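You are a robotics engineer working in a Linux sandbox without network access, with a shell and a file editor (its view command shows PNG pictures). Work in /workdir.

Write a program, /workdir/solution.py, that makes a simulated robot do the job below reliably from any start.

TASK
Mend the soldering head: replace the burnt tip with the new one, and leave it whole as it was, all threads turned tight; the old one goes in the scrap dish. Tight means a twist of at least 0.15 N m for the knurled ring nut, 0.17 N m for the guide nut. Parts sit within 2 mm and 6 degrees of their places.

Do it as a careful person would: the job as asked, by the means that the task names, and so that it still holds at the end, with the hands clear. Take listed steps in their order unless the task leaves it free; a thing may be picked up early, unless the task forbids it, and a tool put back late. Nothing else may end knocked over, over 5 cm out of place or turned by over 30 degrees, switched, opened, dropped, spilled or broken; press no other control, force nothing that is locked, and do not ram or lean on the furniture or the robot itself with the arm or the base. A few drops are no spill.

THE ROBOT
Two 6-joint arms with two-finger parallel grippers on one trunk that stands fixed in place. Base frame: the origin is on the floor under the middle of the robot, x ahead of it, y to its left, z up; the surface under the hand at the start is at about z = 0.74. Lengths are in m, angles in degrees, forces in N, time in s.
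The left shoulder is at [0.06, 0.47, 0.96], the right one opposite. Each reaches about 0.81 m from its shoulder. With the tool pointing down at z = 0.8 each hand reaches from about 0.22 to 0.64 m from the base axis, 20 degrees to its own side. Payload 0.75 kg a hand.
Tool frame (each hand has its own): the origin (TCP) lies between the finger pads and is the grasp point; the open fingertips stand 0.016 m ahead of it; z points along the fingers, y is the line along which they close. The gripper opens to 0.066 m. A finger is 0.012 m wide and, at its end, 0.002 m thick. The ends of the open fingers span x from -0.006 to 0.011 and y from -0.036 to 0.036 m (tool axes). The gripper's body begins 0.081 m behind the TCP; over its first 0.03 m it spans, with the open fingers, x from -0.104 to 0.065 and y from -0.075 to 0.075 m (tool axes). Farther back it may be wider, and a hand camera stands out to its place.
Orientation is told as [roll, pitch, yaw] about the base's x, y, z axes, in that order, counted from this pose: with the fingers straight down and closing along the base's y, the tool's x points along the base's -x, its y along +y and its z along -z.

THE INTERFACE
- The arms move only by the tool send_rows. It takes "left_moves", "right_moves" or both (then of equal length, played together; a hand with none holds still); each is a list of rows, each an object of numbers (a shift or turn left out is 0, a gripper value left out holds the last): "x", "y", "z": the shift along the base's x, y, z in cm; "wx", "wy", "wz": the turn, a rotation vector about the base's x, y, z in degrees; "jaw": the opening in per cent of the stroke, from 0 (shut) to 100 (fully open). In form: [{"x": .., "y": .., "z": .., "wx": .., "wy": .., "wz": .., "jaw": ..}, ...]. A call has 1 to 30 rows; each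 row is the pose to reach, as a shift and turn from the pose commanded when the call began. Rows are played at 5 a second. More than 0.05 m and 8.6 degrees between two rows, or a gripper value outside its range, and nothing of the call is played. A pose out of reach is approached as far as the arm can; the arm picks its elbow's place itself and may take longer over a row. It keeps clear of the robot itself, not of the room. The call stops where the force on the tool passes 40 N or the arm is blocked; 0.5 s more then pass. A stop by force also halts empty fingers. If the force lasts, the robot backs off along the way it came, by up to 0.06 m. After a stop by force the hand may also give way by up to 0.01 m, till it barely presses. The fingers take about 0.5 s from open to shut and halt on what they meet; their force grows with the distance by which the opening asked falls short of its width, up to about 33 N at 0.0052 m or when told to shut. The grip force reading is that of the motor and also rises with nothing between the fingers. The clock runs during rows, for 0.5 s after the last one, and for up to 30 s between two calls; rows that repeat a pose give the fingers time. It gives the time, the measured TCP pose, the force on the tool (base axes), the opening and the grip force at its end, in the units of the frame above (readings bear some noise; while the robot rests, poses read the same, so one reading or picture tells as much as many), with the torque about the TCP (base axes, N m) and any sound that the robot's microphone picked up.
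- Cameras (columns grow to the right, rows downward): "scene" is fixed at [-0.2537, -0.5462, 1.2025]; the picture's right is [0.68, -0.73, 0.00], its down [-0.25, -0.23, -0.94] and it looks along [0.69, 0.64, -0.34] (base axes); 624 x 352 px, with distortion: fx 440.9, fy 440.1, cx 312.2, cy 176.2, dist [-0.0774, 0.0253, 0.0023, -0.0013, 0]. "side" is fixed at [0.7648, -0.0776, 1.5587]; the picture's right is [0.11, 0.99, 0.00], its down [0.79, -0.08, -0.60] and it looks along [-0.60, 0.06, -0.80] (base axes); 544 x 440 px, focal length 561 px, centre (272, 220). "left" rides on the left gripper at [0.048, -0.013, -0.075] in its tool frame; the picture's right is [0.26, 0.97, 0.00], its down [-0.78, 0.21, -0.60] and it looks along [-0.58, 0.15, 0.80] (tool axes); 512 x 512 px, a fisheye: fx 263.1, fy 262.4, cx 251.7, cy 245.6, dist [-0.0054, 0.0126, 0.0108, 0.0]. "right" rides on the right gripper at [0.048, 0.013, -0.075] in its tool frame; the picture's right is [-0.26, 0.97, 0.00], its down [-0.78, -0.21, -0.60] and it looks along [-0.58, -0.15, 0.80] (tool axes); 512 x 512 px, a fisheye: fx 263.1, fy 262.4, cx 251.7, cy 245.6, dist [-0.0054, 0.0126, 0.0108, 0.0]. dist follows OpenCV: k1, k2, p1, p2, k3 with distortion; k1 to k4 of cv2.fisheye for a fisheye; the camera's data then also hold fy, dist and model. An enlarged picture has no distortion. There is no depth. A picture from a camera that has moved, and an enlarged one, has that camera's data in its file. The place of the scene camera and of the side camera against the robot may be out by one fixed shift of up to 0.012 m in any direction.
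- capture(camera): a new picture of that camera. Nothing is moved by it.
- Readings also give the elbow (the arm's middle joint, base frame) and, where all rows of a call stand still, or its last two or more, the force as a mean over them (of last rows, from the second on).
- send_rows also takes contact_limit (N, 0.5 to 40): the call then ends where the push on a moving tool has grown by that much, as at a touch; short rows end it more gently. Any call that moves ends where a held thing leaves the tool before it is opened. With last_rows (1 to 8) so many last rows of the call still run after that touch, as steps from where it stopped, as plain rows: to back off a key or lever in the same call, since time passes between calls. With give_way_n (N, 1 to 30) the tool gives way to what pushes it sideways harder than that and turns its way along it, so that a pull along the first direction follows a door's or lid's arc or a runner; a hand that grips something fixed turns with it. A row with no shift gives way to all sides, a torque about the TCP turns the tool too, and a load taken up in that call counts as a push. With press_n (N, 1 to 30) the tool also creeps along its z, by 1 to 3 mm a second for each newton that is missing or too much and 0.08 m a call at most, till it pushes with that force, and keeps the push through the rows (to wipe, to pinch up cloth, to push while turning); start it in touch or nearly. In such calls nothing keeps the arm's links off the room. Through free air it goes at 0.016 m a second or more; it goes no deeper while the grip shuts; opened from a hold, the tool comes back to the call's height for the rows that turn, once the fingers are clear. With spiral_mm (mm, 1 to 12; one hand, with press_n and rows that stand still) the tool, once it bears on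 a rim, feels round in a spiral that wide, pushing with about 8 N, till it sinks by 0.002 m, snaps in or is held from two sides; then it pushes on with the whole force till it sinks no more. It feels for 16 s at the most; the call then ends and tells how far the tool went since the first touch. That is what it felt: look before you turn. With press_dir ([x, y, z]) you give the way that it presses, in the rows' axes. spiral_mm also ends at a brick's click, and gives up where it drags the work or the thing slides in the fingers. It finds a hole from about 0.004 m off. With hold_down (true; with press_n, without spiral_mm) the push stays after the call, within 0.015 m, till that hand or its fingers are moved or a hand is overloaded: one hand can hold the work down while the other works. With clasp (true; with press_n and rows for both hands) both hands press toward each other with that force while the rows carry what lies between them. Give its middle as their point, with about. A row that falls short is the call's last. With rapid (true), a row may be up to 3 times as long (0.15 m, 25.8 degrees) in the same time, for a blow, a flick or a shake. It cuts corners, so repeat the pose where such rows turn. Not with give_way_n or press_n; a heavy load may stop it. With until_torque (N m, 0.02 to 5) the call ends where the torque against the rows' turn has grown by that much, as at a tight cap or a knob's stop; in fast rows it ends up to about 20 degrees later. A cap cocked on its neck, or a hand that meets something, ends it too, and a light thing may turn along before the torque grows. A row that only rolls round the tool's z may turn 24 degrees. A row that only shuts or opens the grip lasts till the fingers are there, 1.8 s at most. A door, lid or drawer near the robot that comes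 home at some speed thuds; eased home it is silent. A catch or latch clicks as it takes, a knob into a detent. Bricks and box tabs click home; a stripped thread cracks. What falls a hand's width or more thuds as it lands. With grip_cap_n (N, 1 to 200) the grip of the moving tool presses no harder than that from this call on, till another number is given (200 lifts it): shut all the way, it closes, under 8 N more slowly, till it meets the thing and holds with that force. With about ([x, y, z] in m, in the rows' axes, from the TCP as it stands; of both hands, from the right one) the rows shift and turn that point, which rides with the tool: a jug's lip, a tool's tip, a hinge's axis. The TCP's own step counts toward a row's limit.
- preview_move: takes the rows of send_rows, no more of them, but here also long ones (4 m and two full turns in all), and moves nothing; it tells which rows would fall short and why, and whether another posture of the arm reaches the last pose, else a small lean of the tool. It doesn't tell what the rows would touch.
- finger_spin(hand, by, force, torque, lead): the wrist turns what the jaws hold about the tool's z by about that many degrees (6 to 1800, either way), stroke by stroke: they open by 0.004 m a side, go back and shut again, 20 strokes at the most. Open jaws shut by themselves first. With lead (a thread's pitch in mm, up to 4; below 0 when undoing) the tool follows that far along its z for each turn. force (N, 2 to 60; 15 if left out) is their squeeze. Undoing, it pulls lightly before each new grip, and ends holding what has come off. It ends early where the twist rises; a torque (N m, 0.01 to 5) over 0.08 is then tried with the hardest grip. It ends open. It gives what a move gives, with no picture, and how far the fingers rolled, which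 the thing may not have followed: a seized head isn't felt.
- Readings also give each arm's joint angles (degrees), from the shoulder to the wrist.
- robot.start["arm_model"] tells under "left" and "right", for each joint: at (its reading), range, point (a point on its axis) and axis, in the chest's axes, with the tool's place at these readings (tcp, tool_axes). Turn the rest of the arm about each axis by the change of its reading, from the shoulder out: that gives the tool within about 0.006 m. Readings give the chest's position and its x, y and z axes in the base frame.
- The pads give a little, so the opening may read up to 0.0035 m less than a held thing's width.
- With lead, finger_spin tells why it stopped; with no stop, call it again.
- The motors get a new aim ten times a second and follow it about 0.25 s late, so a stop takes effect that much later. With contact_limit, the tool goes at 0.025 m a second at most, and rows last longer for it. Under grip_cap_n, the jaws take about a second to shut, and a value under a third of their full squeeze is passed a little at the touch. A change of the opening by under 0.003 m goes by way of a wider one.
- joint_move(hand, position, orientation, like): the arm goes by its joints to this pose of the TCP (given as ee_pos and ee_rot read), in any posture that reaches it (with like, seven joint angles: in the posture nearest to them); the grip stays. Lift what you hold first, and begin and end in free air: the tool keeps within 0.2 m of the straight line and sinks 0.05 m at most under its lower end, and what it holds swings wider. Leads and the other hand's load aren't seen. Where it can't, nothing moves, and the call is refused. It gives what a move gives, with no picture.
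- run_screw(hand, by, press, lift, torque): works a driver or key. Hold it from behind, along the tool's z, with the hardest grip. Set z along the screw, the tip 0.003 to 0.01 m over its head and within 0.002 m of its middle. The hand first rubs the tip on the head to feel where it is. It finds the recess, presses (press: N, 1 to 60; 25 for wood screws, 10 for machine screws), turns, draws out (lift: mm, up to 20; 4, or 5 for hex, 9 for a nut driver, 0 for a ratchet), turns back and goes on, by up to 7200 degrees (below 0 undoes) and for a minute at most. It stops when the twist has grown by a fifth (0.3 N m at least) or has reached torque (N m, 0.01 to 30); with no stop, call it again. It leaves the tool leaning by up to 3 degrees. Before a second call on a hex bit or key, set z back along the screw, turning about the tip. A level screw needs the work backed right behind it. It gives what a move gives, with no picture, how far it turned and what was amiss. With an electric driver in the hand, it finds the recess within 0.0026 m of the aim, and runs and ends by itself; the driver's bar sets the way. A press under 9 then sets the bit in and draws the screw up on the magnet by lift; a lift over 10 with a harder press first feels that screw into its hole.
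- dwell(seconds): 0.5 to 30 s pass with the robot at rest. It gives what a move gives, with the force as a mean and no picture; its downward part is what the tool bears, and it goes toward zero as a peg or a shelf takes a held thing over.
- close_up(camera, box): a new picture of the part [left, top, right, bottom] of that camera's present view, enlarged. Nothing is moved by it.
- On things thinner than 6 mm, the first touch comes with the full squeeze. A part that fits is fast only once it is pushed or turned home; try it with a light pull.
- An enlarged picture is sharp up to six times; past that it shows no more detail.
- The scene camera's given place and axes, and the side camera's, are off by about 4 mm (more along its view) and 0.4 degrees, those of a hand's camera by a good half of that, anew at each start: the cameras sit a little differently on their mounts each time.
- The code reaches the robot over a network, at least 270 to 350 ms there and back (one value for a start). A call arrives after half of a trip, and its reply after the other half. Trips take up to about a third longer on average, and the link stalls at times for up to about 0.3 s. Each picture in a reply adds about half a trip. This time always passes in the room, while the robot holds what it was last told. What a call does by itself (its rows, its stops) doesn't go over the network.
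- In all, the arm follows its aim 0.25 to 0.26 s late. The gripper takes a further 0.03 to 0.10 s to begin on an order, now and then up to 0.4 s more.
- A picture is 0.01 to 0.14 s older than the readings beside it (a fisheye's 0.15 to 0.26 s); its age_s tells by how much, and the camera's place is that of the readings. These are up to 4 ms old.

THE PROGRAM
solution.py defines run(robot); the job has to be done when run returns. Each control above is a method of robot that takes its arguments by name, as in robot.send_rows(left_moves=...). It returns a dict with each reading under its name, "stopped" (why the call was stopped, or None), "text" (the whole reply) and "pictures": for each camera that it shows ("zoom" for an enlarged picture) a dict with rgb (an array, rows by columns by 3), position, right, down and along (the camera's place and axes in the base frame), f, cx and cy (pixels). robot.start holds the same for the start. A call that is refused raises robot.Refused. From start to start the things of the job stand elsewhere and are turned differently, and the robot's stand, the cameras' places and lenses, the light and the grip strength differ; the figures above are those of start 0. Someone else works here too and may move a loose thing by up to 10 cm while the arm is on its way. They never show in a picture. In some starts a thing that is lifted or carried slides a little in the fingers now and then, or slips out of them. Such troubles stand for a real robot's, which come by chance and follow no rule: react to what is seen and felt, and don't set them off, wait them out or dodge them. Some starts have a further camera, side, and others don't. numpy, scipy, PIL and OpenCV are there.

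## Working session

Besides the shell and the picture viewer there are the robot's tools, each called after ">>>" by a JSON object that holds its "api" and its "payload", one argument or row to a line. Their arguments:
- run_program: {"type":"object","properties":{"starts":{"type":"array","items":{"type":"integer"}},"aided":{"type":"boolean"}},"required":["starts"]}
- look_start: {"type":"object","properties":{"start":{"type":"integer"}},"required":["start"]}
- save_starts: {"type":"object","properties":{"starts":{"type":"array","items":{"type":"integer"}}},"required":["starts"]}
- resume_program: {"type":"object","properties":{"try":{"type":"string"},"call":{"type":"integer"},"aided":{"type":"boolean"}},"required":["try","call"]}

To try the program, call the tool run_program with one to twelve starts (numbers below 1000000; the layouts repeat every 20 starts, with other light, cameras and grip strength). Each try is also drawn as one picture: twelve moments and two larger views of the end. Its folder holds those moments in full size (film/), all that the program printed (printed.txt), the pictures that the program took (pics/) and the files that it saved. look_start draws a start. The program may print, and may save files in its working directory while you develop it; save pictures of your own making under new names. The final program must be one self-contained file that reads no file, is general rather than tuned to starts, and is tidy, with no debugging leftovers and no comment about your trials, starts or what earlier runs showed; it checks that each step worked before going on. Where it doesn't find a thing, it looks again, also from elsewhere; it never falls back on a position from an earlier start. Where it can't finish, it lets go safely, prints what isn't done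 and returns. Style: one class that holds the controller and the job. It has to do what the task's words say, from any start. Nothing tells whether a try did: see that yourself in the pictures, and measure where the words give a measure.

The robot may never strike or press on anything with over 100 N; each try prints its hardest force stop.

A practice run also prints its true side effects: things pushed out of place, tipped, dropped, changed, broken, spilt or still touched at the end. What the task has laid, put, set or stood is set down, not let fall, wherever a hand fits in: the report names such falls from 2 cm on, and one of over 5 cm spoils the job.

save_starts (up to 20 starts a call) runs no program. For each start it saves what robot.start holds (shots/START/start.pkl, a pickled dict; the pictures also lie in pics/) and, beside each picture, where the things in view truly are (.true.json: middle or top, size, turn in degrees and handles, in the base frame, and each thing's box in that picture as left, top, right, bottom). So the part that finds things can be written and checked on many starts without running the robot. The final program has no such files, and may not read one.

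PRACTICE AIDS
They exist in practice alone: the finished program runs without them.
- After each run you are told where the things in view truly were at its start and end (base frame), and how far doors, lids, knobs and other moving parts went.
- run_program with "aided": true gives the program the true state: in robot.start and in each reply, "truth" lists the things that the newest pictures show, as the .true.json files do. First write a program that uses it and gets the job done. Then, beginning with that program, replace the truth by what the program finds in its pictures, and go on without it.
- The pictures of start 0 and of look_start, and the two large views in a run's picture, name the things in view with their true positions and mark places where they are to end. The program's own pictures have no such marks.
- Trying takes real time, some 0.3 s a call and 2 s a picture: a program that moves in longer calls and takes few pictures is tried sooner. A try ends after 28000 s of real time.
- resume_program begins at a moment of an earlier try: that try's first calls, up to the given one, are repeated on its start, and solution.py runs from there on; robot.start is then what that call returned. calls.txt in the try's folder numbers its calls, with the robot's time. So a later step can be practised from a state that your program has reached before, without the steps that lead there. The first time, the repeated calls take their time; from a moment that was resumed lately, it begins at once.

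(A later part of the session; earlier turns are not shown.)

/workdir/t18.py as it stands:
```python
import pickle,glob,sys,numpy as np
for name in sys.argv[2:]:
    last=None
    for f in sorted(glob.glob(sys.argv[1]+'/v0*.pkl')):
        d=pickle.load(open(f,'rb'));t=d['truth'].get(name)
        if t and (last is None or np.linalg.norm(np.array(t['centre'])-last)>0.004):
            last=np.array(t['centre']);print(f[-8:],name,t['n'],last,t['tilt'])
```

```bash
cd /workdir; cat src/ctrl.py
```

```text
# ---------------------------------------------------------------- the controller and the job

class Trouble(Exception):
    """A step that could not be done; `missing` is a thing that has to be found before the next try."""

    def __init__(self, text, missing=None):
        super().__init__(text)
        self.missing = missing


class SolderingHeadRepair:
    """Keeps a tree of frames (arms, cameras, things) whose places a Kalman filter takes from pictures."""

    def __init__(self, robot):
        self.robot = robot
        self.frames, self.doubt = [], np.zeros((0, 0))
        self.arms = [self.new_arm(name) for name in ("left", "right")]
        self.board = self.new_frame("board", None, np.eye(4), np.zeros(6), BOARD, (0, 0, 750), large=True)
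        self.stand = self.new_frame("stand", self.board, np.eye(4), (1, 1, 0, 0, 0, 1), STAND, (0, -10, 790), True)
        self.dish = self.new_frame("scrap dish", self.board, np.eye(4), np.zeros(6), DISH, 10 * EZ)

        self.guide_nut = self.new_part("guide nut", GUIDE_NUT, STUD + 858 * EZ, height=14, width=23.2, opening=32,
                                       hold=(0, 0, 13), ledges=(6,), thread=6.0, pitch=1.0, stroke=70,
                                       stances=(-90, 90), shelf=(-60, 145), falls=((90, 12.5), (180, 14)))
        self.guide = self.new_part("wire guide", GUIDE, STUD + 848 * EZ, height=34, width=17.3, opening=32,
                                   hold=(0, 19, 12), ledges=(22, 8), headings=(-90, 90), shelf=(0, 150))
        self.ring_nut = self.new_part("ring nut", RING_NUT, 825 * EZ, height=16, width=23.8, opening=34,
                                      hold=(0, 0, 10.5), ledges=(62.5, 29.5), thread=4.5, pitch=0.75, stroke=180,
                                      stances=range(-180, 180, 30), shelf=(-58, 194), falls=((90, 13), (180, 16.5)))
        self.sleeve = self.new_part("sleeve", SLEEVE, 834 * EZ, height=36, width=11.2, opening=26,
                                    hold=(0, 0, 31), ledges=(67, 52), shelf=(-58, 194), falls=((94, 13),), squeeze=11)
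        self.old_tip, self.new_tip = (
            self.new_part(name, TIP, 832 * EZ, height=60, width=7.5, opening=17, hold=(0, 0, 36), ledges=(25.4,),
                          shelf=SPARE_SHELVES[0], falls=((92, 6.1),))
            for name in ("burnt tip", "new tip"))
        self.assume(self.new_tip, self.board, NEW_TIP_SEAT, (0.6, 0.6, 0.1, 0.5, 0.5, 0))
        self.parts = [self.guide_nut, self.guide, self.ring_nut, self.sleeve, self.old_tip, self.new_tip]
        self.sense(robot.start)

    # ------------------------------------------------------------ frames and their doubt

    def new_frame(self, name, parent, place, spread, solids=(), middle=(0, 0, 0), large=False):
        frame = Record(name=name, parent=parent, place=place, solids=solids, middle=np.array(middle, float),
                       large=large, chain=None, slot=slice(len(self.doubt), len(self.doubt) + 6))
        self.doubt = block_diag(self.doubt, np.diag(np.square(spread, dtype=float)))
        self.frames.append(frame)
        return frame

    def new_arm(self, name):
        start = self.robot.start
        chain = chain_of(start["arm_model"][name], np.array(start["chest position"]) * 1000)
        root = self.new_frame(f"{name} shoulder", None, np.eye(4), (3, 3, 3, 0, 0, 0))
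        arm = self.new_frame(name, root, None, SLIP, middle=(3, 0, 0))
        mount = inverse(chain.tool) @ view_of(start["pictures"][name]).told
        camera = self.new_frame(f"{name} camera", arm, mount, (2, 2, 2, 0.2, 0.2, 0.2))
        vars(arm).update(chain=chain, camera=camera, told_mount=mount, slip=np.zeros(6), seen_at=chain.at,
                         aim=chain.at, aim_known=False, lags=LAGS.copy(), load=None, parked=False,
                         undoing=-np.sign(chain.axes[5] @ chain.tool[:3, 2]) * ROLL)
        return arm

    def new_part(self, name, solids, home, height, hold, headings=None, thread=0.0, falls=(), squeeze=HARDEST_GRIP,
                 **traits):
        """A part of the head.

        hold: the point that goes between the pads; width, opening: finger gaps on it and round it;
        ledges: heights over its seat at which it may catch going on; shelf: where it waits on the pad;
        headings: the only ones at which a part that is not round can be held;
        falls: the ways in which it rests when it has fallen over;
        thread, pitch: of a nut; stroke, stances: the free turn of the hand, and headings of its middle.
        """
        part = self.new_frame(name, self.stand, pose(home), (0.2, 0.2, 0.1, 0, 0, 0), solids, height / 2 * EZ)
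        vars(part).update(traits, home=pose(home), hold=np.array(hold, float), height=height, headings=headings, thread=thread,
                          falls=falls, squeeze=squeeze)
        return part

    def where(self, frame):
        """Believed pose of a frame in the base frame; an arm's frame is that of its tool."""
        own = forward(frame.chain, frame.joints + frame.slip) if frame.chain else frame.place
        return own if frame.parent is None else self.where(frame.parent) @ own

    def slopes(self, frame):
        """How a frame shifts and turns (base axes) with each value that the filter estimates."""
        if frame is None:
            return np.zeros((6, len(self.doubt)))
        slopes = self.slopes(frame.parent)
        if frame.chain:
            tool, own = forward(frame.chain, frame.joints + frame.slip, True)
            slopes[:, frame.slot] = adjoint(pose(tool[:3, 3])) @ own
        else:
            slopes[:, frame.slot] = adjoint(self.where(frame) @ pose(frame.middle))
        return slopes

    def slopes_between(self, frame, other):
        """The same against another frame, in the first one's axes and about its middle."""
        return adjoint(inverse(self.where(frame) @ pose(frame.middle))) @ (self.slopes(frame) - self.slopes(other))

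    def revise(self, change):
        for frame in self.frames:
            step = change[frame.slot]
            if frame.chain:
                frame.slip = frame.slip + step
            else:
                frame.place = frame.place @ about(frame.middle, step[3:], step[:3])

    def loosen(self, frame, spread, axes=None):
        """Admits that a frame may have moved by that much, in its own axes or in those of a base pose."""
        into = np.eye(6) if axes is None else adjoint(inverse(self.where(frame) @ pose(frame.middle)) @ axes)
        self.doubt[frame.slot, frame.slot] += into @ np.diag(np.square(spread)) @ into.T

    def assume(self, frame, parent, place, spread):
        """Puts a frame at a place of another one, in whose axes the spread is told; what was believed is forgotten."""
        frame.parent, frame.place = parent, place
        self.doubt[frame.slot], self.doubt[:, frame.slot] = 0, 0
        self.loosen(frame, spread, self.where(frame) @ pose(frame.middle, place[:3, :3].T))

    def attach(self, frame, parent):
        """Lets a frame, where it is, ride on another one."""
        change = np.eye(len(self.doubt))
        change[frame.slot] = self.slopes_between(frame, parent)
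        self.doubt = change @ self.doubt @ change.T
        frame.parent, frame.place = parent, inverse(self.where(parent)) @ self.where(frame)

    def spin(self, part, place):
        """Redraws the frame of a round part, turned about its axis so that it has this base pose."""
        turn = inverse(self.where(part)) @ place
        change = np.eye(len(self.doubt))
        change[part.slot, part.slot] = adjoint(inverse(turn))
        self.doubt = change @ self.doubt @ change.T
        part.place = part.place @ turn

    # ------------------------------------------------------------ readings and moves

    def sense(self, reply):
        for arm in self.arms:
            read = lambda key: np.array(reply[f"{arm.name}_{key}"], float)
            axes = Rotation.from_euler("xyz", read("ee_rot"), degrees=True).as_matrix() @ pointing(0)
            arm.joints = solve(arm.chain, pose(read("ee_pos") * 1000, axes), read("joint angles")[arm.chain.moving])[0]
            arm.gap, arm.force, arm.torque = read("finger_gap") * 1000, read("contact_force"), read("wrist_torque")
            arm.solids = fingers(arm.gap)
        return reply

    def hand(self, arm, joints):
        """True pose of the tool at these joint readings."""
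        return arm.parent.place @ forward(arm.chain, joints + arm.slip)

    def joints_for(self, arm, goal, near=None):
        """Joint readings at which the tool truly is at `goal`, else None; without `near`, wrist unflipped."""
        start = PARKED if near is None else near + arm.slip
        joints, miss = solve(arm.chain, inverse(arm.parent.place) @ goal, start)
        joints = joints - arm.slip
        low, high = arm.chain.range.T + [[2], [-2]]
        if near is None:
            joints[5], low[3:], high[3:] = wrap(joints[5]), (-80, 12, -165), (80, 120, 165)
        return joints if miss < 0.05 and ((low < joints) & (joints < high)).all() else None

    def wrist_from_shoulder(self, arm, goal):
        return apply(goal, WRIST) - apply(arm.parent.place, arm.chain.points[1])

    def leant(self, arm, goal):
        """The tool pose, leaning outward as far as the arm needs to reach it."""
        for _ in range(60):
            reach = self.wrist_from_shoulder(arm, goal)
            if np.linalg.norm(reach) < LONGEST_REACH:
                break
            goal = about(apply(goal, 8 * EZ), unit(np.cross(goal[:3, 2], reach))) @ goal
        return goal

    def swing_to(self, arm, joints):
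        """Free-air move by the joints; it also makes the commanded pose known."""
        goal = forward(arm.chain, joints)
        angles = Rotation.from_matrix(goal[:3, :3] @ pointing(0)).as_euler("xyz", degrees=True)
        like = np.zeros(7)
        like[arm.chain.moving] = joints
        self.sense(self.robot.joint_move(hand=arm.name, position=(goal[:3, 3] / 1000).tolist(),
                                         orientation=angles.tolist(), like=like.tolist()))
        arm.aim, arm.aim_known = joints.copy(), True

    def regain_aim(self, arm):
        if not arm.aim_known:
            self.swing_to(arm, arm.joints + arm.lags.mean(0))

    def send(self, arm, aims, gaps=None, **options):
        """Plays commanded joint angles, and finger gaps, as rows; returns why they stopped early."""
        steps, last = [], arm.aim
        for aim, gap in zip(aims, gaps or [None] * len(aims)):
            way = difference(forward(arm.chain, last), forward(arm.chain, aim))
            most = 8.3 if np.any(aim[:5] != last[:5]) else 23.5
            count = math.ceil(max(np.linalg.norm(way[:3]) / 45, np.linalg.norm(way[3:]) / most, 1))
            steps += [(part_way, gap) for part_way in np.linspace(last, aim, count + 1)[1:]]
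            last = aim
        for first in range(0, len(steps), 30):
            origin, rows = forward(arm.chain, arm.aim), []
            for aim, gap in steps[first:first + 30]:
                way = difference(origin, forward(arm.chain, aim)) * [0.1, 0.1, 0.1, 1, 1, 1]
                rows.append(dict(zip(("x", "y", "z", "wx", "wy", "wz"), way.tolist())))
                if gap is not None:
                    rows[-1]["jaw"] = 100 * gap / STROKE
            stop = self.sense(self.robot.send_rows(**{f"{arm.name}_moves": rows}, **options))["stopped"]
            arm.aim = aim
            if stop or "press_n" in options:
                arm.aim, arm.aim_known = arm.joints + np.clip(0, *arm.lags), False
            if arm.load and (arm.gap < arm.load.width - 4 or "left the tool" in (stop or "")):
                self.lose(arm)
            if stop:
                return stop
        return None

    def follow(self, arm, path, gap=None, free=True):
        """Leads the joints along a path, taking up each one's friction lag where it sets off."""
        at, lag, aims = arm.joints, arm.aim - arm.joints, []
        way = np.zeros(6, int)
        for joints in path:
            way = np.where(np.abs(joints - at) > STILL, np.sign(joints - at), way).astype(int)
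            at = np.where(np.abs(joints - at) > STILL, joints, at)
            aims.append((at, way))
        sets_off = np.array([next((way[k] for _, way in aims if way[k]), 0) for k in range(6)])
        lag_for = lambda way: np.where(way == 0, lag, np.where(way > 0, arm.lags[1], arm.lags[0]))
        aims = [arm.joints + lag_for(sets_off)] + [at + lag_for(np.where(way, way, sets_off)) for at, way in aims]
        before, farthest = arm.joints, aims[-1]
        aims += [farthest, at + arm.lags.mean(0)]
        stop = self.send(arm, aims, [gap] * len(aims))
        if stop:
            raise Trouble(f"the {arm.name} arm was {stop}")
        for k in np.flatnonzero(np.abs(at - before) > 2 * STILL) if free and arm.aim_known else ():
            side = int(way[k] > 0)
            learnt = arm.lags[side, k] + LEARNING[k] * (farthest[k] - arm.joints[k] - arm.lags[side, k])
            arm.lags[side, k] = np.clip(learnt, LAGS[side, k] - LAG_PLAY[k], LAGS[side, k] + LAG_PLAY[k])

    def glide(self, arm, goal, speed=100.0, gap=None, free=True):
        """Moves the tool on a straight line, leaning it where the arm would fall short."""
        start = self.where(arm)
        way = difference(start, goal)
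        path = [arm.joints]
        for share in eased(max(7 * np.linalg.norm(way[:3]) / speed, np.linalg.norm(way[3:]) / 5)):
            path.append(self.joints_for(arm, self.leant(arm, between(start, goal, share)), path[-1]))
            if path[-1] is None:
                raise Trouble(f"the {arm.name} hand cannot reach {np.round(goal[:3, 3])}")
        self.follow(arm, path[1:], gap, free)

    def sweep(self, arm, goal):
        """Moves through free air to a tool pose, with each joint turning evenly."""
        start, joints = arm.joints, self.joints_for(arm, self.leant(arm, goal))
        if joints is None:
            raise Trouble(f"the {arm.name} arm has no posture for {np.round(goal[:3, 3])}")
        way = difference(self.where(arm), self.hand(arm, joints))
        count = max(np.linalg.norm(way[:3]) / 27, np.linalg.norm(way[3:]) / 5, np.abs(joints - start).max() / 7)
        self.follow(arm, [start + share * (joints - start) for share in eased(count)])

    def miss(self, arm, goal, point):
        """Shift that `point` of the tool still has to make, and the turn, to be at `goal`."""
        now = self.where(arm)
        return np.r_[apply(goal, point) - apply(now, point), difference(now, goal)[3:]]

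    def nudge(self, arm, goal, point):
        """Brings a point of the tool over its goal with the wrist alone, whose steps are finest."""
        miss = self.miss(arm, goal, point)
        slopes = np.array([self.miss(arm, self.hand(arm, arm.joints + step), point) for step in np.eye(6)[3:]]).T
        weights = np.array([1, 1, 0.05, 0.3, 0.3, 0.3])
        step = np.linalg.lstsq(slopes * weights[:, None], miss * weights, rcond=None)[0]
        step = np.r_[0, 0, 0, step * (np.abs(step) > STILL[3:] / 2)]
        lag = np.where(step > 0, arm.lags[1], arm.lags[0])
        self.send(arm, [np.where(step != 0, arm.joints + step + lag, arm.aim)])

    def settle(self, arm, goal, across, point=(0, 0, 10), height=1.6):
        """Corrects till a point of the tool is that near its goal, asking less with each try."""
        for patience in np.linspace(1, 1.6, 12):
            miss = self.miss(arm, goal, point) / patience
            if np.linalg.norm(miss[:2]) > max(2.2, across) or abs(miss[2]) > height or np.linalg.norm(miss[3:]) > 1:
                self.glide(arm, goal, 30)
            elif np.linalg.norm(miss[:2]) > across:
                self.nudge(arm, goal, point)
            else:
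                return

    def set_gap(self, arm, gap, squeeze=HARDEST_GRIP):
        self.send(arm, [arm.aim] * 2, [gap] * 2, grip_cap_n=squeeze)

    # ------------------------------------------------------------ seeing

    def picture(self, arm):
        return self.noted(arm, self.robot.capture(camera=arm.name)["pictures"][arm.name])

    def enlarged(self, whole, point, size):
        """Close-up of `size` mm around a point, from the camera that took the whole picture."""
        spot = apply(inverse(self.where(whole.arm.camera)), point)
        half = np.clip(whole.focal[0] * math.atan2(size / 2, np.linalg.norm(spot)), 43, 130)
        u, v = np.clip(project(whole, spot), half, whole.size - half)
        window = [int(u - half), int(v - half), int(u + half), int(v + half)]
        return self.noted(whole.arm, self.robot.close_up(camera=whole.arm.name, box=window)["pictures"]["zoom"])

    def noted(self, arm, picture):
        """View of a hand camera; the farther the arm has moved, the less its calibration is trusted."""
        view = view_of(picture)
        view.arm = arm
        arm.joints = solve(arm.chain, view.told @ inverse(arm.told_mount), arm.joints)[0]
        moved = 0.03 + min(np.linalg.norm((arm.joints - arm.seen_at) * [1, 1, 1, 0.5, 0.5, 0.2]) / 30, 1.0)
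        arm.seen_at = arm.joints
        self.loosen(arm, SLIP_DRIFT * math.sqrt(moved))
        self.loosen(arm.parent, ROOT_DRIFT * math.sqrt(moved))
        return view

    def in_the_way(self, view, *bodies):
        """Poses in camera axes and solids of all that may hide these bodies."""
        back = inverse(self.where(view.arm.camera))
        things = [(thing, thing.solids) for thing in (self.board, self.stand, self.dish, *self.parts)]
        things += [(arm, fingers(arm.gap, -70)) for arm in self.arms]
        return [(back @ self.where(thing), solids) for thing, solids in things if thing not in bodies]

    def observe(self, view, body, near=None, least=0.45):
        """Fits a body's outline to a view and, if it agrees, revises all frames by it.

        `near` is its pose in camera axes, where a search has told that already.
        """
        camera = view.arm.camera
        expect = lambda: inverse(self.where(camera)) @ self.where(body)
        slopes = self.slopes_between(body, camera)
        sight = apply(inverse(expect()), np.zeros(3)) - body.middle
        depth, turn = (0.001, 0.04) if body.large else (0.005, 0.3)
        floor = block_diag(0.06 ** 2 * np.eye(3) + np.outer(sight, sight) * depth ** 2, np.eye(3) * turn ** 2)
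        doubt = slopes @ self.doubt @ slopes.T + floor
        others = self.in_the_way(view, body)
        if near is None:
            fit = track(view, expect(), doubt, body, others)
        else:
            fit = fit_pose(view, near, expect(), doubt, body, others)
        miss = offset(expect(), fit.place, body.middle)
        fit.surprise = math.sqrt(miss @ np.linalg.solve(doubt, miss))
        view.fit = fit
        if fit.agreement < least or fit.points < 25 or fit.surprise > 7:
            return False
        gain = self.doubt @ slopes.T @ np.linalg.inv(doubt)
        self.revise(gain @ miss)
        left = offset(expect(), fit.place, body.middle) - (miss - slopes @ gain @ miss)
        self.revise(gain @ left)
        self.doubt = self.doubt - gain @ (doubt - fit.doubt) @ gain.T
        return True

    def look(self, arm):
        """Takes a picture, and from it the hand's place against as much of the kit as is in view."""
        view = self.picture(arm)
        for widening in (1, 3):
            shown = {body.name: (self.observe(view, body), view.fit.points) for body in (self.stand, self.board)}
            if not any(points > 180 and not seen for seen, points in shown.values()):
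                return view
            if not shown["board"][0]:
                self.loosen(arm, widening * 5 * SLIP_DRIFT)
            self.loosen(self.stand, widening * np.array([2, 2, 0, 0, 0, 1.5]))
        if not any(seen for seen, _ in shown.values()):
            raise Trouble(f"the {arm.name} camera does not see the kit")
        return view

    def inspect(self, whole, part, least=0.45):
        """Takes a part's place from a close-up; tells whether it was seen."""
        middle, size = apply(self.where(part), part.middle), 90 if part.headings else max(50, 1.6 * part.height)
        return self.observe(self.enlarged(whole, middle, size), part, least=least)
```

```bash
cd /workdir; sed -n 300,356p runs/033_start68/log.txt | cut -c1-250; python t18.py runs/033_start68 "new tip" | tail -30
```

```text
MARK 7 206 t 448.0 wall 04:37:37
===== 7 fit the new tip
TAKES new tip 23 0.2s
PLAN new tip left lean 10 tool 10 side 0
 207 glide    l tcp [  42.95 -265.38  935.86] z [ 19.05 -35.09] hd -63.0 gap 16.6 F [-0.9  0.1 -2.1] M [ 0.01 -0.04 -0.01] q [60. 43. 59.  3. 34. -1.] g 0.0
        miss [ 0.94 -0.26  6.42]
 208 sweep    l tcp [  50.42 -181.87  943.4 ] z [  7.28 -12.21] hd -60.0 gap 16.6 F [ 5.  -5.7  3.2] M [ 0.18  0.02 -0.03] q [55. 49. 37.  3. 80. -3.] g 0.1
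 209 obs lw stand      NO  ag 0.80 n 11 sur 1.4 [-0.57  1.69  0.77  0.26  0.05  0.03] 0.0s
 209 obs lw board      ok  ag 0.70 n 201 sur 1.0 [ 0.09 -0.47 -0.85 -0.05  0.05 -0.09] 0.0s
 210 glide    l tcp [  49.53 -180.83  835.07] z [ 4.93 -8.59] hd -59.8 gap 24.6 F [-4.9  7.3 -0.2] M [-0.13 -0.01  0.  ] q [55. 56. 44.  3. 70. -3.] g 0.1
        miss [ 1.26 -0.53 -1.67]
 211 obs lw stand      NO  ag 0.73 n 20 sur 0.8 [-0.13 -0.4  -0.3  -0.06  0.01  0.01] 0.0s
 211 obs lw board      ok  ag 0.74 n 253 sur 1.1 [ 0.01  0.33  0.75  0.07 -0.04 -0.04] 0.0s
 212 obs lz new tip    ok  ag 0.80 n 63 sur 0.2 [-0.05  0.12  0.01 -0.02 -0.04  0.  ] 0.0s [  50.08 -179.92  778.  ] z [-0.    0.03] yaw -60.0 TRUE[212] [  50. -180.  778.] yaw -90.0 tilt 0
 212 settle 1.5 calls 0 [ 0.73 -0.17 -4.24  0.04 -0.05 -0.27] -> [ 0.73 -0.17 -4.24  0.04 -0.05 -0.27]
 213 glide    l tcp [  50.66 -182.3   790.64] z [ 4.97 -8.74] hd -59.9 gap 16.6 F [ 3.  -5.1 -1.6] M [-0.09 -0.13  0.02] q [55. 59. 45.  3. 65. -3.] g 0.0
        miss [0.2  1.05 1.76]
 215 settle 0.6 calls 2 [ 0.2   1.05  1.76  0.1  -0.01 -0.06] -> [-0.2   0.18  0.76  0.18  0.03 -0.05]
 216 gap      l tcp [  50.96 -181.32  791.56] z [ 5.16 -8.73] hd -60.1 gap 7.9 F [ 5.7 -9.3  0.5] M [ 0.12  0.11 -0.02] q [55. 59. 46.  3. 65. -3.] g 32.6
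 217 glide    l tcp [  50.93 -181.47  804.16] z [ 5.18 -8.72] hd -60.1 gap 7.9 F [ 0.3 -0.6 -1.8] M [-0.04 -0.14 -0.01] q [55. 58. 46.  3. 66. -3.] g 32.6
        miss [ 0.03  0.15 -0.61]
 218 glide    l tcp [  50.23 -180.6   826.27] z [ 5.24 -8.79] hd -60.1 gap 7.9 F [-3.2  5.8 -1.2] M [-0.08 -0.12  0.01] q [55. 56. 45.  3. 68. -3.] g 32.8
        miss [ 0.72 -0.71 -1.32]
PLAN put stand [  0.   0. 832.] tilt 0 tool 10
 219 glide    l tcp [  49.67 -181.29  978.79] z [  8.39 -13.92] hd -60.1 gap 7.8 F [ 1.1 -1.5  0.4] M [ 0.04 -0.05  0.03] q [55. 47. 34.  3. 82. -3.] g 33.5
        miss [ 0.13  1.41 -1.32]
 220 sweep    l tcp [ -0.26  -5.44 980.84] z [ 7.7  -7.63] hd -44.9 gap 7.8 F [ 3.5 -4.   0.7] M [0.02 0.12 0.03] q [49. 10. 93.  1. 65.  6.] g 33.1
 221 obs lw stand      ok  ag 0.68 n 428 sur 0.6 [ 0.1   0.17  0.36 -0.   -0.05  0.02] 0.1s
 221 obs lw board      ok  ag 0.77 n 353 sur 0.8 [-0.06 -0.03  0.29 -0.05 -0.    0.05] 0.1s
 222 glide    l tcp [  0.34  -4.87 913.55] z [ 7.48 -7.47] hd -44.8 gap 7.8 F [ 2.3 -1.8  0.2] M [0.04 0.14 0.01] q [ 49.  14. 101.   1.  54.   6.] g 33.1
        miss [-1.25  1.83 -2.71]
 223 obs lw stand      ok  ag 0.68 n 521 sur 0.5 [ 0.16  0.17  0.04 -0.01 -0.03  0.02] 0.1s
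 223 obs lw board      ok  ag 0.76 n 333 sur 0.6 [ 0.03  0.01 -0.13  0.02  0.02  0.03] 0.1s
 224 obs lz new tip    ok  ag 0.77 n 123 sur 0.4 [ 0.04  0.04  0.23 -0.27 -0.13 -0.03] 0.1s [ -0.88  -4.01 900.28] z [-0.24  0.7 ] yaw -44.8 TRUE[224] [ -1.  -3. 900.] yaw -75.0 tilt 1
 231 settle 0.45 calls 7 [-1.42  2.42 -8.89  0.7   0.24 -0.14] -> [ 0.43  0.45 -1.87  0.26 -0.08 -0.05]
 232 glide    l tcp [  0.29  -5.59 900.31] z [ 8.06 -7.44] hd -45.0 gap 7.8 F [-1.7  1.5  3.4] M [-0.1  -0.11  0.  ] q [ 49.  15. 102.   0.  51.   7.] g 33.0
        miss [-1.37  2.52 -6.71]
  STOP 233 send_rows stopped in row 3 (left hand): it sank and bears again, or is held from two sides; the commanded pose is now the measured one
  SPIRAL 233 t: 504.2 | left_ee_pos: [0.3588, 0.1362, 0.8755] | left_ee_rot: [-1.6, -11.2, -41.7] | left_contact_force: [-1.8, 0.9, 1.7] | left_mean force: [0.21, -0.29, 5.15] | left_wrist_torque: [-0.16, -0.06, 0.05] | left_finger_gap: 0.0079 | left
 235 gap      l tcp [  9.3   -5.55 875.65] z [ 7.98 -7.33] hd -45.0 gap 16.9 F [ 1.2 -1.2 -0.4] M [0.08 0.14 0.01] q [ 48.  18. 102.   0.  48.   6.] g 0.0
 236 glide    l tcp [  8.93  -5.5  913.6 ] z [ 8.09 -7.51] hd -44.9 gap 16.9 F [ 0.3  0.2 -0.7] M [-0.02  0.06  0.02] q [ 48.  15. 100.   1.  54.   6.] g 0.1
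        miss [ 0.35 -0.01 -2.95]
 237 obs lw stand      ok  ag 0.66 n 486 sur 0.3 [-0.08  0.02  0.09 -0.02 -0.01  0.02] 0.1s
 237 obs lw board      ok  ag 0.75 n 322 sur 0.5 [-0.05  0.03 -0.1   0.01  0.03  0.  ] 0.1s
 238 obs lz new tip    NO  ag 0.26 n 89 sur 1.2 [-0.2   0.09 -1.74  0.44  0.05  0.01] 0.1s [ -2.2   -1.95 862.  ] z [0. 0.] yaw 0.1 TRUE[238] [ 72.   5. 758.] yaw -57.0 tilt 107
!!!!! TROUBLE 238 Trouble('the new tip does not sit on the head') ['<lambda>:1551', 'fit:1437']
FIND 238 new tip
 239 glide    l tcp [  8.99  -4.68 943.15] z [ 8.39 -7.51] hd -44.7 gap 16.9 F [-1.3  1.1 -2. ] M [-0.05  0.    0.02] q [48. 13. 97.  0. 59.  6.] g 0.1
        miss [ 0.36 -1.05 -0.75]
 240 sweep    l tcp [ -2.02  -1.96 942.32] z [0.06 0.09] hd -49.1 gap 16.9 F [0.  1.  0.5] M [0.05 0.12 0.02] q [48. 18. 89.  2. 73.  1.] g 0.0
 241 gap      l tcp [ -1.73  -2.37 942.31] z [ 0.19 -0.06] hd -49.1 gap 65.8 F [ 1.3 -1.4  0.8] M [0.09 0.08 0.01] q [48. 18. 89.  2. 73.  1.] g 0.0
 242 obs lw stand      ok  ag 0.64 n 424 sur 0.4 [ 0.01  0.17 -0.08  0.   -0.01 -0.04] 0.1s
 242 obs lw board      ok  ag 0.77 n 443 sur 0.6 [-0.04  0.04 -0.12  0.03  0.02 -0.01] 0.1s
 243 obs lz new tip    NO  ag 0.36 n 91 sur 1.5 [-0.33  0.4  -0.65  2.14  3.24  0.  ] 0.1s [ -2.17  -1.97 862.  ] z [0. 0.] yaw 0.1 TRUE[243] [ 72.   5. 758.] yaw -57.0 tilt 107
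 244 obs lz new tip    NO  ag 0.18 n 114 sur 3.9 [-0.99  0.94 -2.51  4.19  8.03  0.01] 0.1s [ -2.17  -1.97 887.4 ] z [0. 0.] yaw 0.1 TRUE[244] [ 72.   5. 758.] yaw -57.0 tilt 107
 245 obs lz new tip    NO  ag 0.09 n 84 sur 1.7 [ 0.03  0.22 -0.58 -3.16  3.79  0.01] 0.1s [  50. -180.  778.] z [0. 0.] yaw 0.0 TRUE[245] [ 72.   5. 758.] yaw -57.0 tilt 107
search 2.3s 0.60/70[ 47.  21. 768.] t92 0.81/18[-11.  24. 768.] t92 0.45/71[ 41.  18. 768.] t92 0.34/69[ 27.  30. 767.] t92
0001.pkl new tip 2 [ 0.4   -0.04   0.778] 0
0212.pkl new tip 221 [0.349 0.136 0.967] 1
0221.pkl new tip 223 [0.349 0.137 0.9  ] 1
0224.pkl new tip 237 [0.422 0.145 0.758] 107
```

```bash
cd /workdir; for f in runs/03[0-3]_start*/log.txt; do grep -n -B3 -A2 "SPIRAL" $f | grep -v "STOP\|^--" | cut -c1-175 | sed "s|^|$(echo $f | cut -c6-16) |" ; done | grep -v "SPIRAL" | head -120; grep -c SPIRAL runs/03[0-3]_start*/log.txt | grep -v ":0"
```

```text
031_start21 287- 225 glide    r tcp [  0.42   3.67 902.49] z [ 7.65 13.3 ] hd 60.7 gap 7.5 F [3.5 6.9 6.1] M [-0.15  0.17 -0.05] q [56. 51. 40. -1. 76. -4.] g 33.2
031_start21 288-        miss [-1.29 -1.45 -6.84]
031_start21 291- 227 gap      r tcp [ -1.61   2.84 877.72] z [ 7.92 13.46] hd 60.6 gap 24.5 F [-1.3 -2.  -0.3] M [ 0.02 -0.01 -0.03] q [56. 51. 45. -1. 71. -3.] g 0.0
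031_start21 292- 228 glide    r tcp [ -0.54   4.56 919.28] z [ 8.28 14.15] hd 60.7 gap 24.5 F [3.6 5.6 1.1] M [-0.06  0.08  0.  ] q [56. 50. 39. -1. 77. -3.] g 0.1
031_start22 285- 207 glide    r tcp [ -1.17  -0.06 902.82] z [ 9.73 17.83] hd 61.7 gap 7.4 F [0.5 2.5 1.9] M [-0.03  0.12  0.02] q [64. 47. 49. -2. 62.  0.] g 33.4
031_start22 286-        miss [-1.18 -1.16 -6.93]
031_start22 289- 209 gap      r tcp [ -3.28  -0.29 878.23] z [10.2  18.87] hd 62.6 gap 24.5 F [0.9 0.9 0.2] M [-0.12 -0.01  0.01] q [64. 47. 54. -2. 55. -0.] g 0.0
031_start22 290- 210 glide    r tcp [ -3.29  -0.58 910.86] z [10.01 18.86] hd 62.5 gap 24.5 F [ 1.   1.6 -1.3] M [0.06 0.02 0.01] q [64. 45. 51. -2. 61. -0.] g 0.0
031_start28 283- 223 glide    l tcp [  1.94  -5.93 902.06] z [ 7.8  -7.46] hd -44.6 gap 7.6 F [ 1.8 -2.4  5.7] M [0.1  0.1  0.01] q [ 49.  15. 101.   1.  52.   7.] g 32.7
031_start28 284-        miss [-2.37  2.66 -6.42]
031_start28 287- 225 gap      l tcp [  0.67  -4.15 877.22] z [ 7.26 -7.67] hd -45.3 gap 23.6 F [ 1.7 -1.8  0.2] M [0.11 0.06 0.01] q [ 48.  17. 104.   2.  48.   5.] g 0.0
031_start28 288- 226 glide    l tcp [  1.98  -5.79 918.72] z [ 7.86 -8.33] hd -45.2 gap 23.6 F [ 0.1  1.6 -0.9] M [-0.05 -0.14 -0.03] q [ 48.  14. 101.   2.  54.   5.] g 0.0
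032_start21 296- 236 glide    r tcp [ -0.64   3.4  900.67] z [ 8.08 13.24] hd 60.3 gap 7.8 F [ 0.4 -0.3  4.9] M [-0.04  0.09  0.02] q [56. 51. 41. -1. 75. -3.] g 33.2
032_start21 297-        miss [-1.41 -1.4  -6.6 ]
032_start21 300- 238 glide    r tcp [ -2.65   3.01 880.52] z [ 8.06 13.02] hd 60.3 gap 7.8 F [-4.9 -5.9 -2.2] M [ 0.11 -0.03  0.  ] q [56. 51. 45. -1. 72. -3.] g 32.6
032_start21 301-        miss [ 0.6  -0.94 -6.34]
032_start21 318- 251 glide    r tcp [ -0.31   3.09 900.92] z [ 9.25 15.21] hd 60.4 gap 7.8 F [3.4 5.4 3.8] M [ 0.08 -0.09 -0.03] q [56. 48. 47. -1. 70. -3.] g 33.0
032_start21 319-        miss [-1.86 -1.42 -6.97]
032_start21 322- 253 glide    r tcp [ -3.48   2.   881.47] z [ 8.86 15.01] hd 60.5 gap 7.9 F [-1.3 -0.9 -1.2] M [-0.18  0.2  -0.01] q [56. 48. 50. -1. 67. -3.] g 33.0
032_start21 323-        miss [ 1.36 -0.25 -7.4 ]
032_start49 308- 224 glide    r tcp [ -1.56  -0.18 901.86] z [12.76 21.18] hd 59.4 gap 7.7 F [1.8 3.8 5.1] M [ 0.01  0.01 -0.01] q [60. 50. 45. -2. 58.  1.] g 33.0
032_start49 309-        miss [-1.71 -2.13 -7.05]
032_start49 312- 226 glide    r tcp [ -3.99  -1.92 882.  ] z [12.54 20.91] hd 59.8 gap 7.7 F [-0.5 -0.8 -0.6] M [-0.23  0.21 -0.01] q [60. 50. 49. -2. 55.  1.] g 32.8
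032_start49 313-        miss [ 0.79 -0.37 -7.06]
032_start49 330- 238 glide    r tcp [ -1.74  -0.54 902.14] z [12.76 21.54] hd 59.4 gap 7.7 F [4.  7.9 7.2] M [-0.2   0.05  0.01] q [60. 49. 46. -2. 57.  1.] g 33.1
032_start49 331-        miss [-1.62 -1.94 -7.18]
032_start49 334- 240 glide    r tcp [ -4.18  -1.79 881.57] z [12.57 21.13] hd 59.8 gap 7.7 F [-2.5 -2.4 -1.4] M [-0.07  0.13 -0.02] q [60. 50. 49. -2. 54.  1.] g 32.7
032_start49 335-        miss [ 0.87 -0.65 -6.47]
033_start60 458- 360 settle 0.45 calls 1 [ 0.29 -0.44 -0.55 -0.25 -0.04  0.34] -> [-0.07 -0.14 -0.65 -0.2  -0.2   0.09]
033_start60 459- 361 glide    l tcp [ -0.46 -53.05 897.23] z [-2.11 -5.16] hd -88.7 gap 15.6 F [ 1.6 -1.3  0.8] M [0.11 0.04 0.02] q [ 57.  45.  51.   4.  81. -35.] g 32.6
033_start60 460-        miss [-0.03 -0.3  -4.5 ]
033_start60 462- 364 glide    l tcp [ -0.36 -54.42 878.33] z [-1.84 -5.56] hd -88.9 gap 15.6 F [ 5.4 -9.   5.3] M [0.12 0.06 0.01] q [ 58.  46.  54.   4.  77. -35.] g 33.5
033_start60 463-        miss [-0.17  1.14 -2.11]
033_start68 335- 232 glide    l tcp [  0.29  -5.59 900.31] z [ 8.06 -7.44] hd -45.0 gap 7.8 F [-1.7  1.5  3.4] M [-0.1  -0.11  0.  ] q [ 49.  15. 102.   0.  51.   7.] g 33.0
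033_start68 336-        miss [-1.37  2.52 -6.71]
033_start68 339- 235 gap      l tcp [  9.3   -5.55 875.65] z [ 7.98 -7.33] hd -45.0 gap 16.9 F [ 1.2 -1.2 -0.4] M [0.08 0.14 0.01] q [ 48.  18. 102.   0.  48.   6.] g 0.0
033_start68 340- 236 glide    l tcp [  8.93  -5.5  913.6 ] z [ 8.09 -7.51] hd -44.9 gap 16.9 F [ 0.3  0.2 -0.7] M [-0.02  0.06  0.02] q [ 48.  15. 100.   1.  54.   6.] g 0.1
033_start72 518- 398 glide    l tcp [  3.36 -59.8  890.84] z [ 0.16 -0.28] hd -85.6 gap 17.5 F [-0.7  1.4  2.6] M [-0.09 -0.11 -0.04] q [ 51.  44.  53.   4.  80. -32.] g 32.3
033_start72 519-        miss [-1.86  0.68 -7.29]
033_start72 522- 401 glide    l tcp [  0.71 -58.78 869.53] z [-0.3   0.15] hd -85.6 gap 17.5 F [-0.2  0.4 -0.6] M [ 0.04  0.   -0.04] q [ 51.  45.  56.   4.  77. -32.] g 32.9
033_start72 523-        miss [ 0.88 -0.38 -2.48]
runs/031_start21/log.txt:1
runs/031_start22/log.txt:1
runs/031_start28/log.txt:1
runs/032_start21/log.txt:2
runs/032_start49/log.txt:2
runs/033_start60/log.txt:1
runs/033_start68/log.txt:1
runs/033_start72/log.txt:1
```

```bash
cd /workdir; cat dev.py; grep SPIRAL runs/033_start68/log.txt; sed -n 225,236p runs/033_start68/calls.txt | cut -c1-300
```

```text
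import pickle,os,time,glob,traceback
np.set_printoptions(linewidth=200,suppress=True,precision=2)
COLS=[(0,255,0),(0,0,255),(255,0,255),(0,255,255),(255,255,0),(0,128,255),(255,255,255)]
def draw(view,items,scale=1):
    im=cv2.resize(np.clip(view.rgb,0,255).astype(np.uint8)[:,:,::-1],None,fx=scale,fy=scale,interpolation=cv2.INTER_CUBIC)
    for (place,solids,others),col in zip(items,COLS*5):
        e=outline(view,place,solids,others,7)
        for u in e.pixels: cv2.circle(im,tuple(int(x) for x in np.rint(((u+0.5)*scale-0.5)*16)),9,col,-1,cv2.LINE_AA,4)
    return im
LOG=open('log.txt','w',buffering=1)
def log(*a):print(*a,file=LOG)
class Spy:
    def __init__(s,robot,n=0): s.r=robot;s.n=n;s.start=robot.start;s.Refused=robot.Refused;s.truth={};s.last=robot.start;s.note(robot.start)
    def note(s,r):
        for t in r.get('truth') or []:
            if 'centre' in t:s.truth[t['name']]=dict(t,n=s.n)
    def __getattr__(s,k):
        f=getattr(s.r,k)
        def g(**a):
            s.n+=1;r=f(**a);s.note(r)
            if 't' in r:s.last=r
            if r.get('stopped'):log('  STOP',s.n,k,r['stopped'])
            if 'spiral_mm' in a:log('  SPIRAL',s.n,r['text'][:400].replace('\n',' | '))
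            for l in r['text'].split('\n'):
                if 'sound' in l.lower() or 'heard' in l.lower():log('  SOUND',s.n,l)
            return r
        return g
MODELS={'board':'BOARD','stand':'STAND','guide nut':'GUIDE_NUT','wire guide':'GUIDE','ring nut':'RING_NUT','sleeve':'SLEEVE','burnt tip':'TIP','new tip':'TIP','scrap dish':'DISH'}
TRUE={'stand':'service stand','ring nut':'knurled ring nut','sleeve':'tip sleeve','board':'brown kit board'}
class Dev(SolderingHeadRepair):
    pictures=True;stop_at=99;first=0
    def __init__(s,robot):
        super().__init__(Spy(robot));s.shown=None
    @classmethod
    def resume(cls,robot,path):
        s=cls.__new__(cls);d,n=pickle.load(open(path,'rb'));vars(s).update(d);s.robot=Spy(robot,n);s.shown=None
        fresh=SolderingHeadRepair(Record(start=pickle.load(open('/workdir/shots/0/start.pkl','rb'))))
        for f,g in zip(s.frames,fresh.frames):
            if f.name in MODELS:vars(f).update({k:v for k,v in vars(g).items() if k not in('parent','place')})
        if s.ring_nut.parent is s.stand and path.endswith('state_5.pkl'):s.attach(s.ring_nut,s.sleeve)
        return s
    def mark(s,name):
        s.flush();s.sense(s.robot.dwell(seconds=0.5))
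        pickle.dump(({k:v for k,v in vars(s).items() if k not in('robot','shown')},s.robot.n),open(f'state_{name}.pkl','wb'));log('MARK',name,s.robot.n,'t',s.robot.last['t'],'wall',time.strftime('%X'))
    def attempt(s,name,step):
        k=([n for n,_ in s.steps()]+[name]).index(name)
        if k<s.first:return True
        if s.stop_at<=k<13:return False
        if 0<k<13:s.mark(k)
        log('=====',k,name)
        def logged():
            try:step()
            except Exception as e:
                log('!!!!! TROUBLE',s.robot.n,repr(e),[f'{f.name}:{f.lineno}' for f in traceback.extract_tb(e.__traceback__)][1:]);raise
        ok=super().attempt(name,logged);s.flush();return ok
    def tr(s,f):
        t=s.robot.truth.get(TRUE.get(f.name,f.name));b=s.robot.truth.get('brown kit board')
        if t is None or b is None:return ''
        o=np.array(b['centre'])*[1000,1000,0]+[0,20,0]
        return f"TRUE[{t['n']}] {np.array(t['centre'])*1000-o} yaw {t['yaw']} tilt {t['tilt']}"
    def est(s,f):
        p=inverse(s.where(s.board))@s.where(f);return f"{apply(p,getattr(f,'height',0)/2*EZ)} z {p[:2,2]*57.3} yaw {heading_of(p):.1f}"
    def flush(s):
        if s.shown and s.pictures:
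            view,n,th,poses,tag=s.shown
            cv2.imwrite(f'd{n:04d}_{tag}.jpg',draw(view,[(p,so,[t for t in th if t[0] is not p]) for p,so in th]),[1,88])
            pickle.dump(dict(view={k:(cv2.imencode('.png',v.astype(np.uint8))[1] if k=='rgb' else v) for k,v in vars(view).items() if k not in('arm','maps','smooth','fit','of_interest')},poses=poses,gaps={a.name:a.gap for a in s.arms},arm=view.arm.name,truth=dict(s.robot.truth)),open(f'v{n:04d}.pkl','wb'))
        s.shown=None
    def keep(s,view,tag):
        if s.shown and s.shown[0] is not view:s.flush()
        b=inverse(s.where(view.arm.camera))
        s.shown=(view,view.n,s.in_the_way(view,None),{f.name:b@s.where(f) for f in s.frames},tag)
    def noted(s,arm,picture):
        v=super().noted(arm,picture);v.n=s.robot.n if s.robot.n else 9000+s.arms.index(arm);s.keep(v,arm.name[0]+('w' if v.model else 'z'));return v
    def observe(s,view,body,*a,**k):
        t=time.process_time();p=inverse(s.where(view.arm.camera))@s.where(body)
        ok=super().observe(view,body,*a,**k);f=view.fit
        log(f'{s.robot.n:4d} obs {view.arm.name[0]}{"w" if view.model else "z"} {body.name:10s}','ok ' if ok else 'NO ','ag %.2f n %d sur %.1f'%(f.agreement,f.points,f.surprise),offset(p,f.place,body.middle),'%.1fs'%(time.process_time()-t),*((s.est(body),s.tr(body)) if not body.large and not body.chain else ()))
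        s.keep(view,view.arm.name[0]+('w' if view.model else 'z'));return ok
    def state(s,arm,tag=''):
        h=inverse(s.where(s.board))@s.where(arm);log(f'{s.robot.n:4d} {tag:8s} {arm.name[0]} tcp',h[:3,3],'z',h[:2,2]*57.3,'hd %.1f gap %.1f'%(wrap(heading_of(h)+180),arm.gap),'F',arm.force,'M',arm.torque,'q',np.round(arm.joints),'g',s.robot.last.get(arm.name+'_gripper_force'))
    def settle(s,arm,goal,across,point=(0,0,10),height=1.6):
        n=s.robot.n;m=s.miss(arm,goal,point);super().settle(arm,goal,across,point,height);log(f'{s.robot.n:4d} settle {across} calls {s.robot.n-n}',m,'->',s.miss(arm,goal,point))
    def glide(s,arm,goal,speed=100.0,gap=None,free=True):
        z=s.where(arm)[2,3];super().glide(arm,goal,speed,gap,free)
        if not free or speed!=30 or goal[2,3]>z+8:s.state(arm,'glide');log('        miss',s.miss(arm,s.leant(arm,goal),(0,0,10))[:3])
    def follow(s,arm,path,gap=None,free=True):
        s.fol=(free,path[-1].copy(),arm.lags.copy())
        try:super().follow(arm,path,gap,free)
        finally:s.fol=None
    def send(s,arm,aims,gaps=None,**o):
        q,a=arm.joints.copy(),arm.aim.copy()
        try:return super().send(arm,aims,gaps,**o)
        finally:
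            if getattr(s,'fol',None):
                with open('lag.pkl','ab') as f:pickle.dump(dict(n=s.robot.n,arm=arm.name,q0=q,a0=a,aims=np.array(aims),q=arm.joints,fol=s.fol,load=arm.load and arm.load.name,F=arm.force),f)
    def sweep(s,arm,*a,**k):super().sweep(arm,*a,**k);s.state(arm,'sweep')
    def set_gap(s,arm,*a):super().set_gap(arm,*a);s.state(arm,'gap')
    def twist(s,arm):
        t=super().twist(arm);log(f'{s.robot.n:4d} twist %.3f roll %.1f aim %.1f'%(t,arm.joints[5],arm.aim[5]));return t
    def takes(s,part,place):
        t=time.process_time();r=super().takes(part,place);log('TAKES',part.name,len(r),'%.1fs'%(time.process_time()-t));return r
    def take(s,part,arm,grip):
        g=s.where(part)@grip;log('PLAN',part.name,arm.name,'lean %.0f tool %.0f side %.0f'%(lean_of(grip),lean_of(g),57.3*g[2,1]));super().take(part,arm,grip)
    def put(s,arm,site,spot):
        log('PLAN put',site.frame.name,spot[:3,3],'tilt %.0f tool %.0f'%(tilt_of(spot),lean_of(s.where(site.frame)@spot@inverse(arm.load.place))));super().put(arm,site,spot)
    def plan_turning(s,nut,way):
        r=super().plan_turning(nut,way);log('PLAN turn',nut.name,r[0].name,'lean %.1f hd %.0f'%(lean_of(r[1]),heading_of(r[1])));return r
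    def find_again(s,thing):
        log('FIND',s.robot.n,thing.name)
        try:super().find_again(thing)
        except Exception as e:log('!!!!! TROUBLE',s.robot.n,repr(e));raise
        log('FOUND',s.robot.n,thing.name,thing.parent.name,s.est(thing),'tilt %.0f'%tilt_of(thing.place),s.tr(thing))
_search=search
def search(view,back,places,tile,*a):
    t=time.process_time();f=_search(view,back,places,tile,*a)
    log('search %.1fs'%(time.process_time()-t),*['%.2f/%d%s t%.0f'%(x.agreement,x.points,np.round((inverse(back)@x.place)[:3,3]),tilt_of(inverse(back)@x.place)) for x in f[:4]]);return f
  SPIRAL 233 t: 504.2 | left_ee_pos: [0.3588, 0.1362, 0.8755] | left_ee_rot: [-1.6, -11.2, -41.7] | left_contact_force: [-1.8, 0.9, 1.7] | left_mean force: [0.21, -0.29, 5.15] | left_wrist_torque: [-0.16, -0.06, 0.05] | left_finger_gap: 0.0079 | left_gripper_force: 32.6 | left_joint angles: [48.0, 18.5, 0.0, 102.4, 0.5, 47.9, 5.8] | left_elbow: [0.1621, 0.3572, 1.2261] | right_ee_pos: [0.4138, -0.4078, 1.0546] | right_ee_rot: [-0.2
225 484.2 s send_rows
226 485.3 s send_rows
227 486.3 s send_rows
228 487.5 s send_rows
229 488.6 s send_rows
230 489.6 s send_rows
231 490.7 s send_rows
232 493.0 s send_rows
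233 504.2 s send_rows
234 505.3 s joint_move
235 506.6 s send_rows
236 509.1 s send_rows
```

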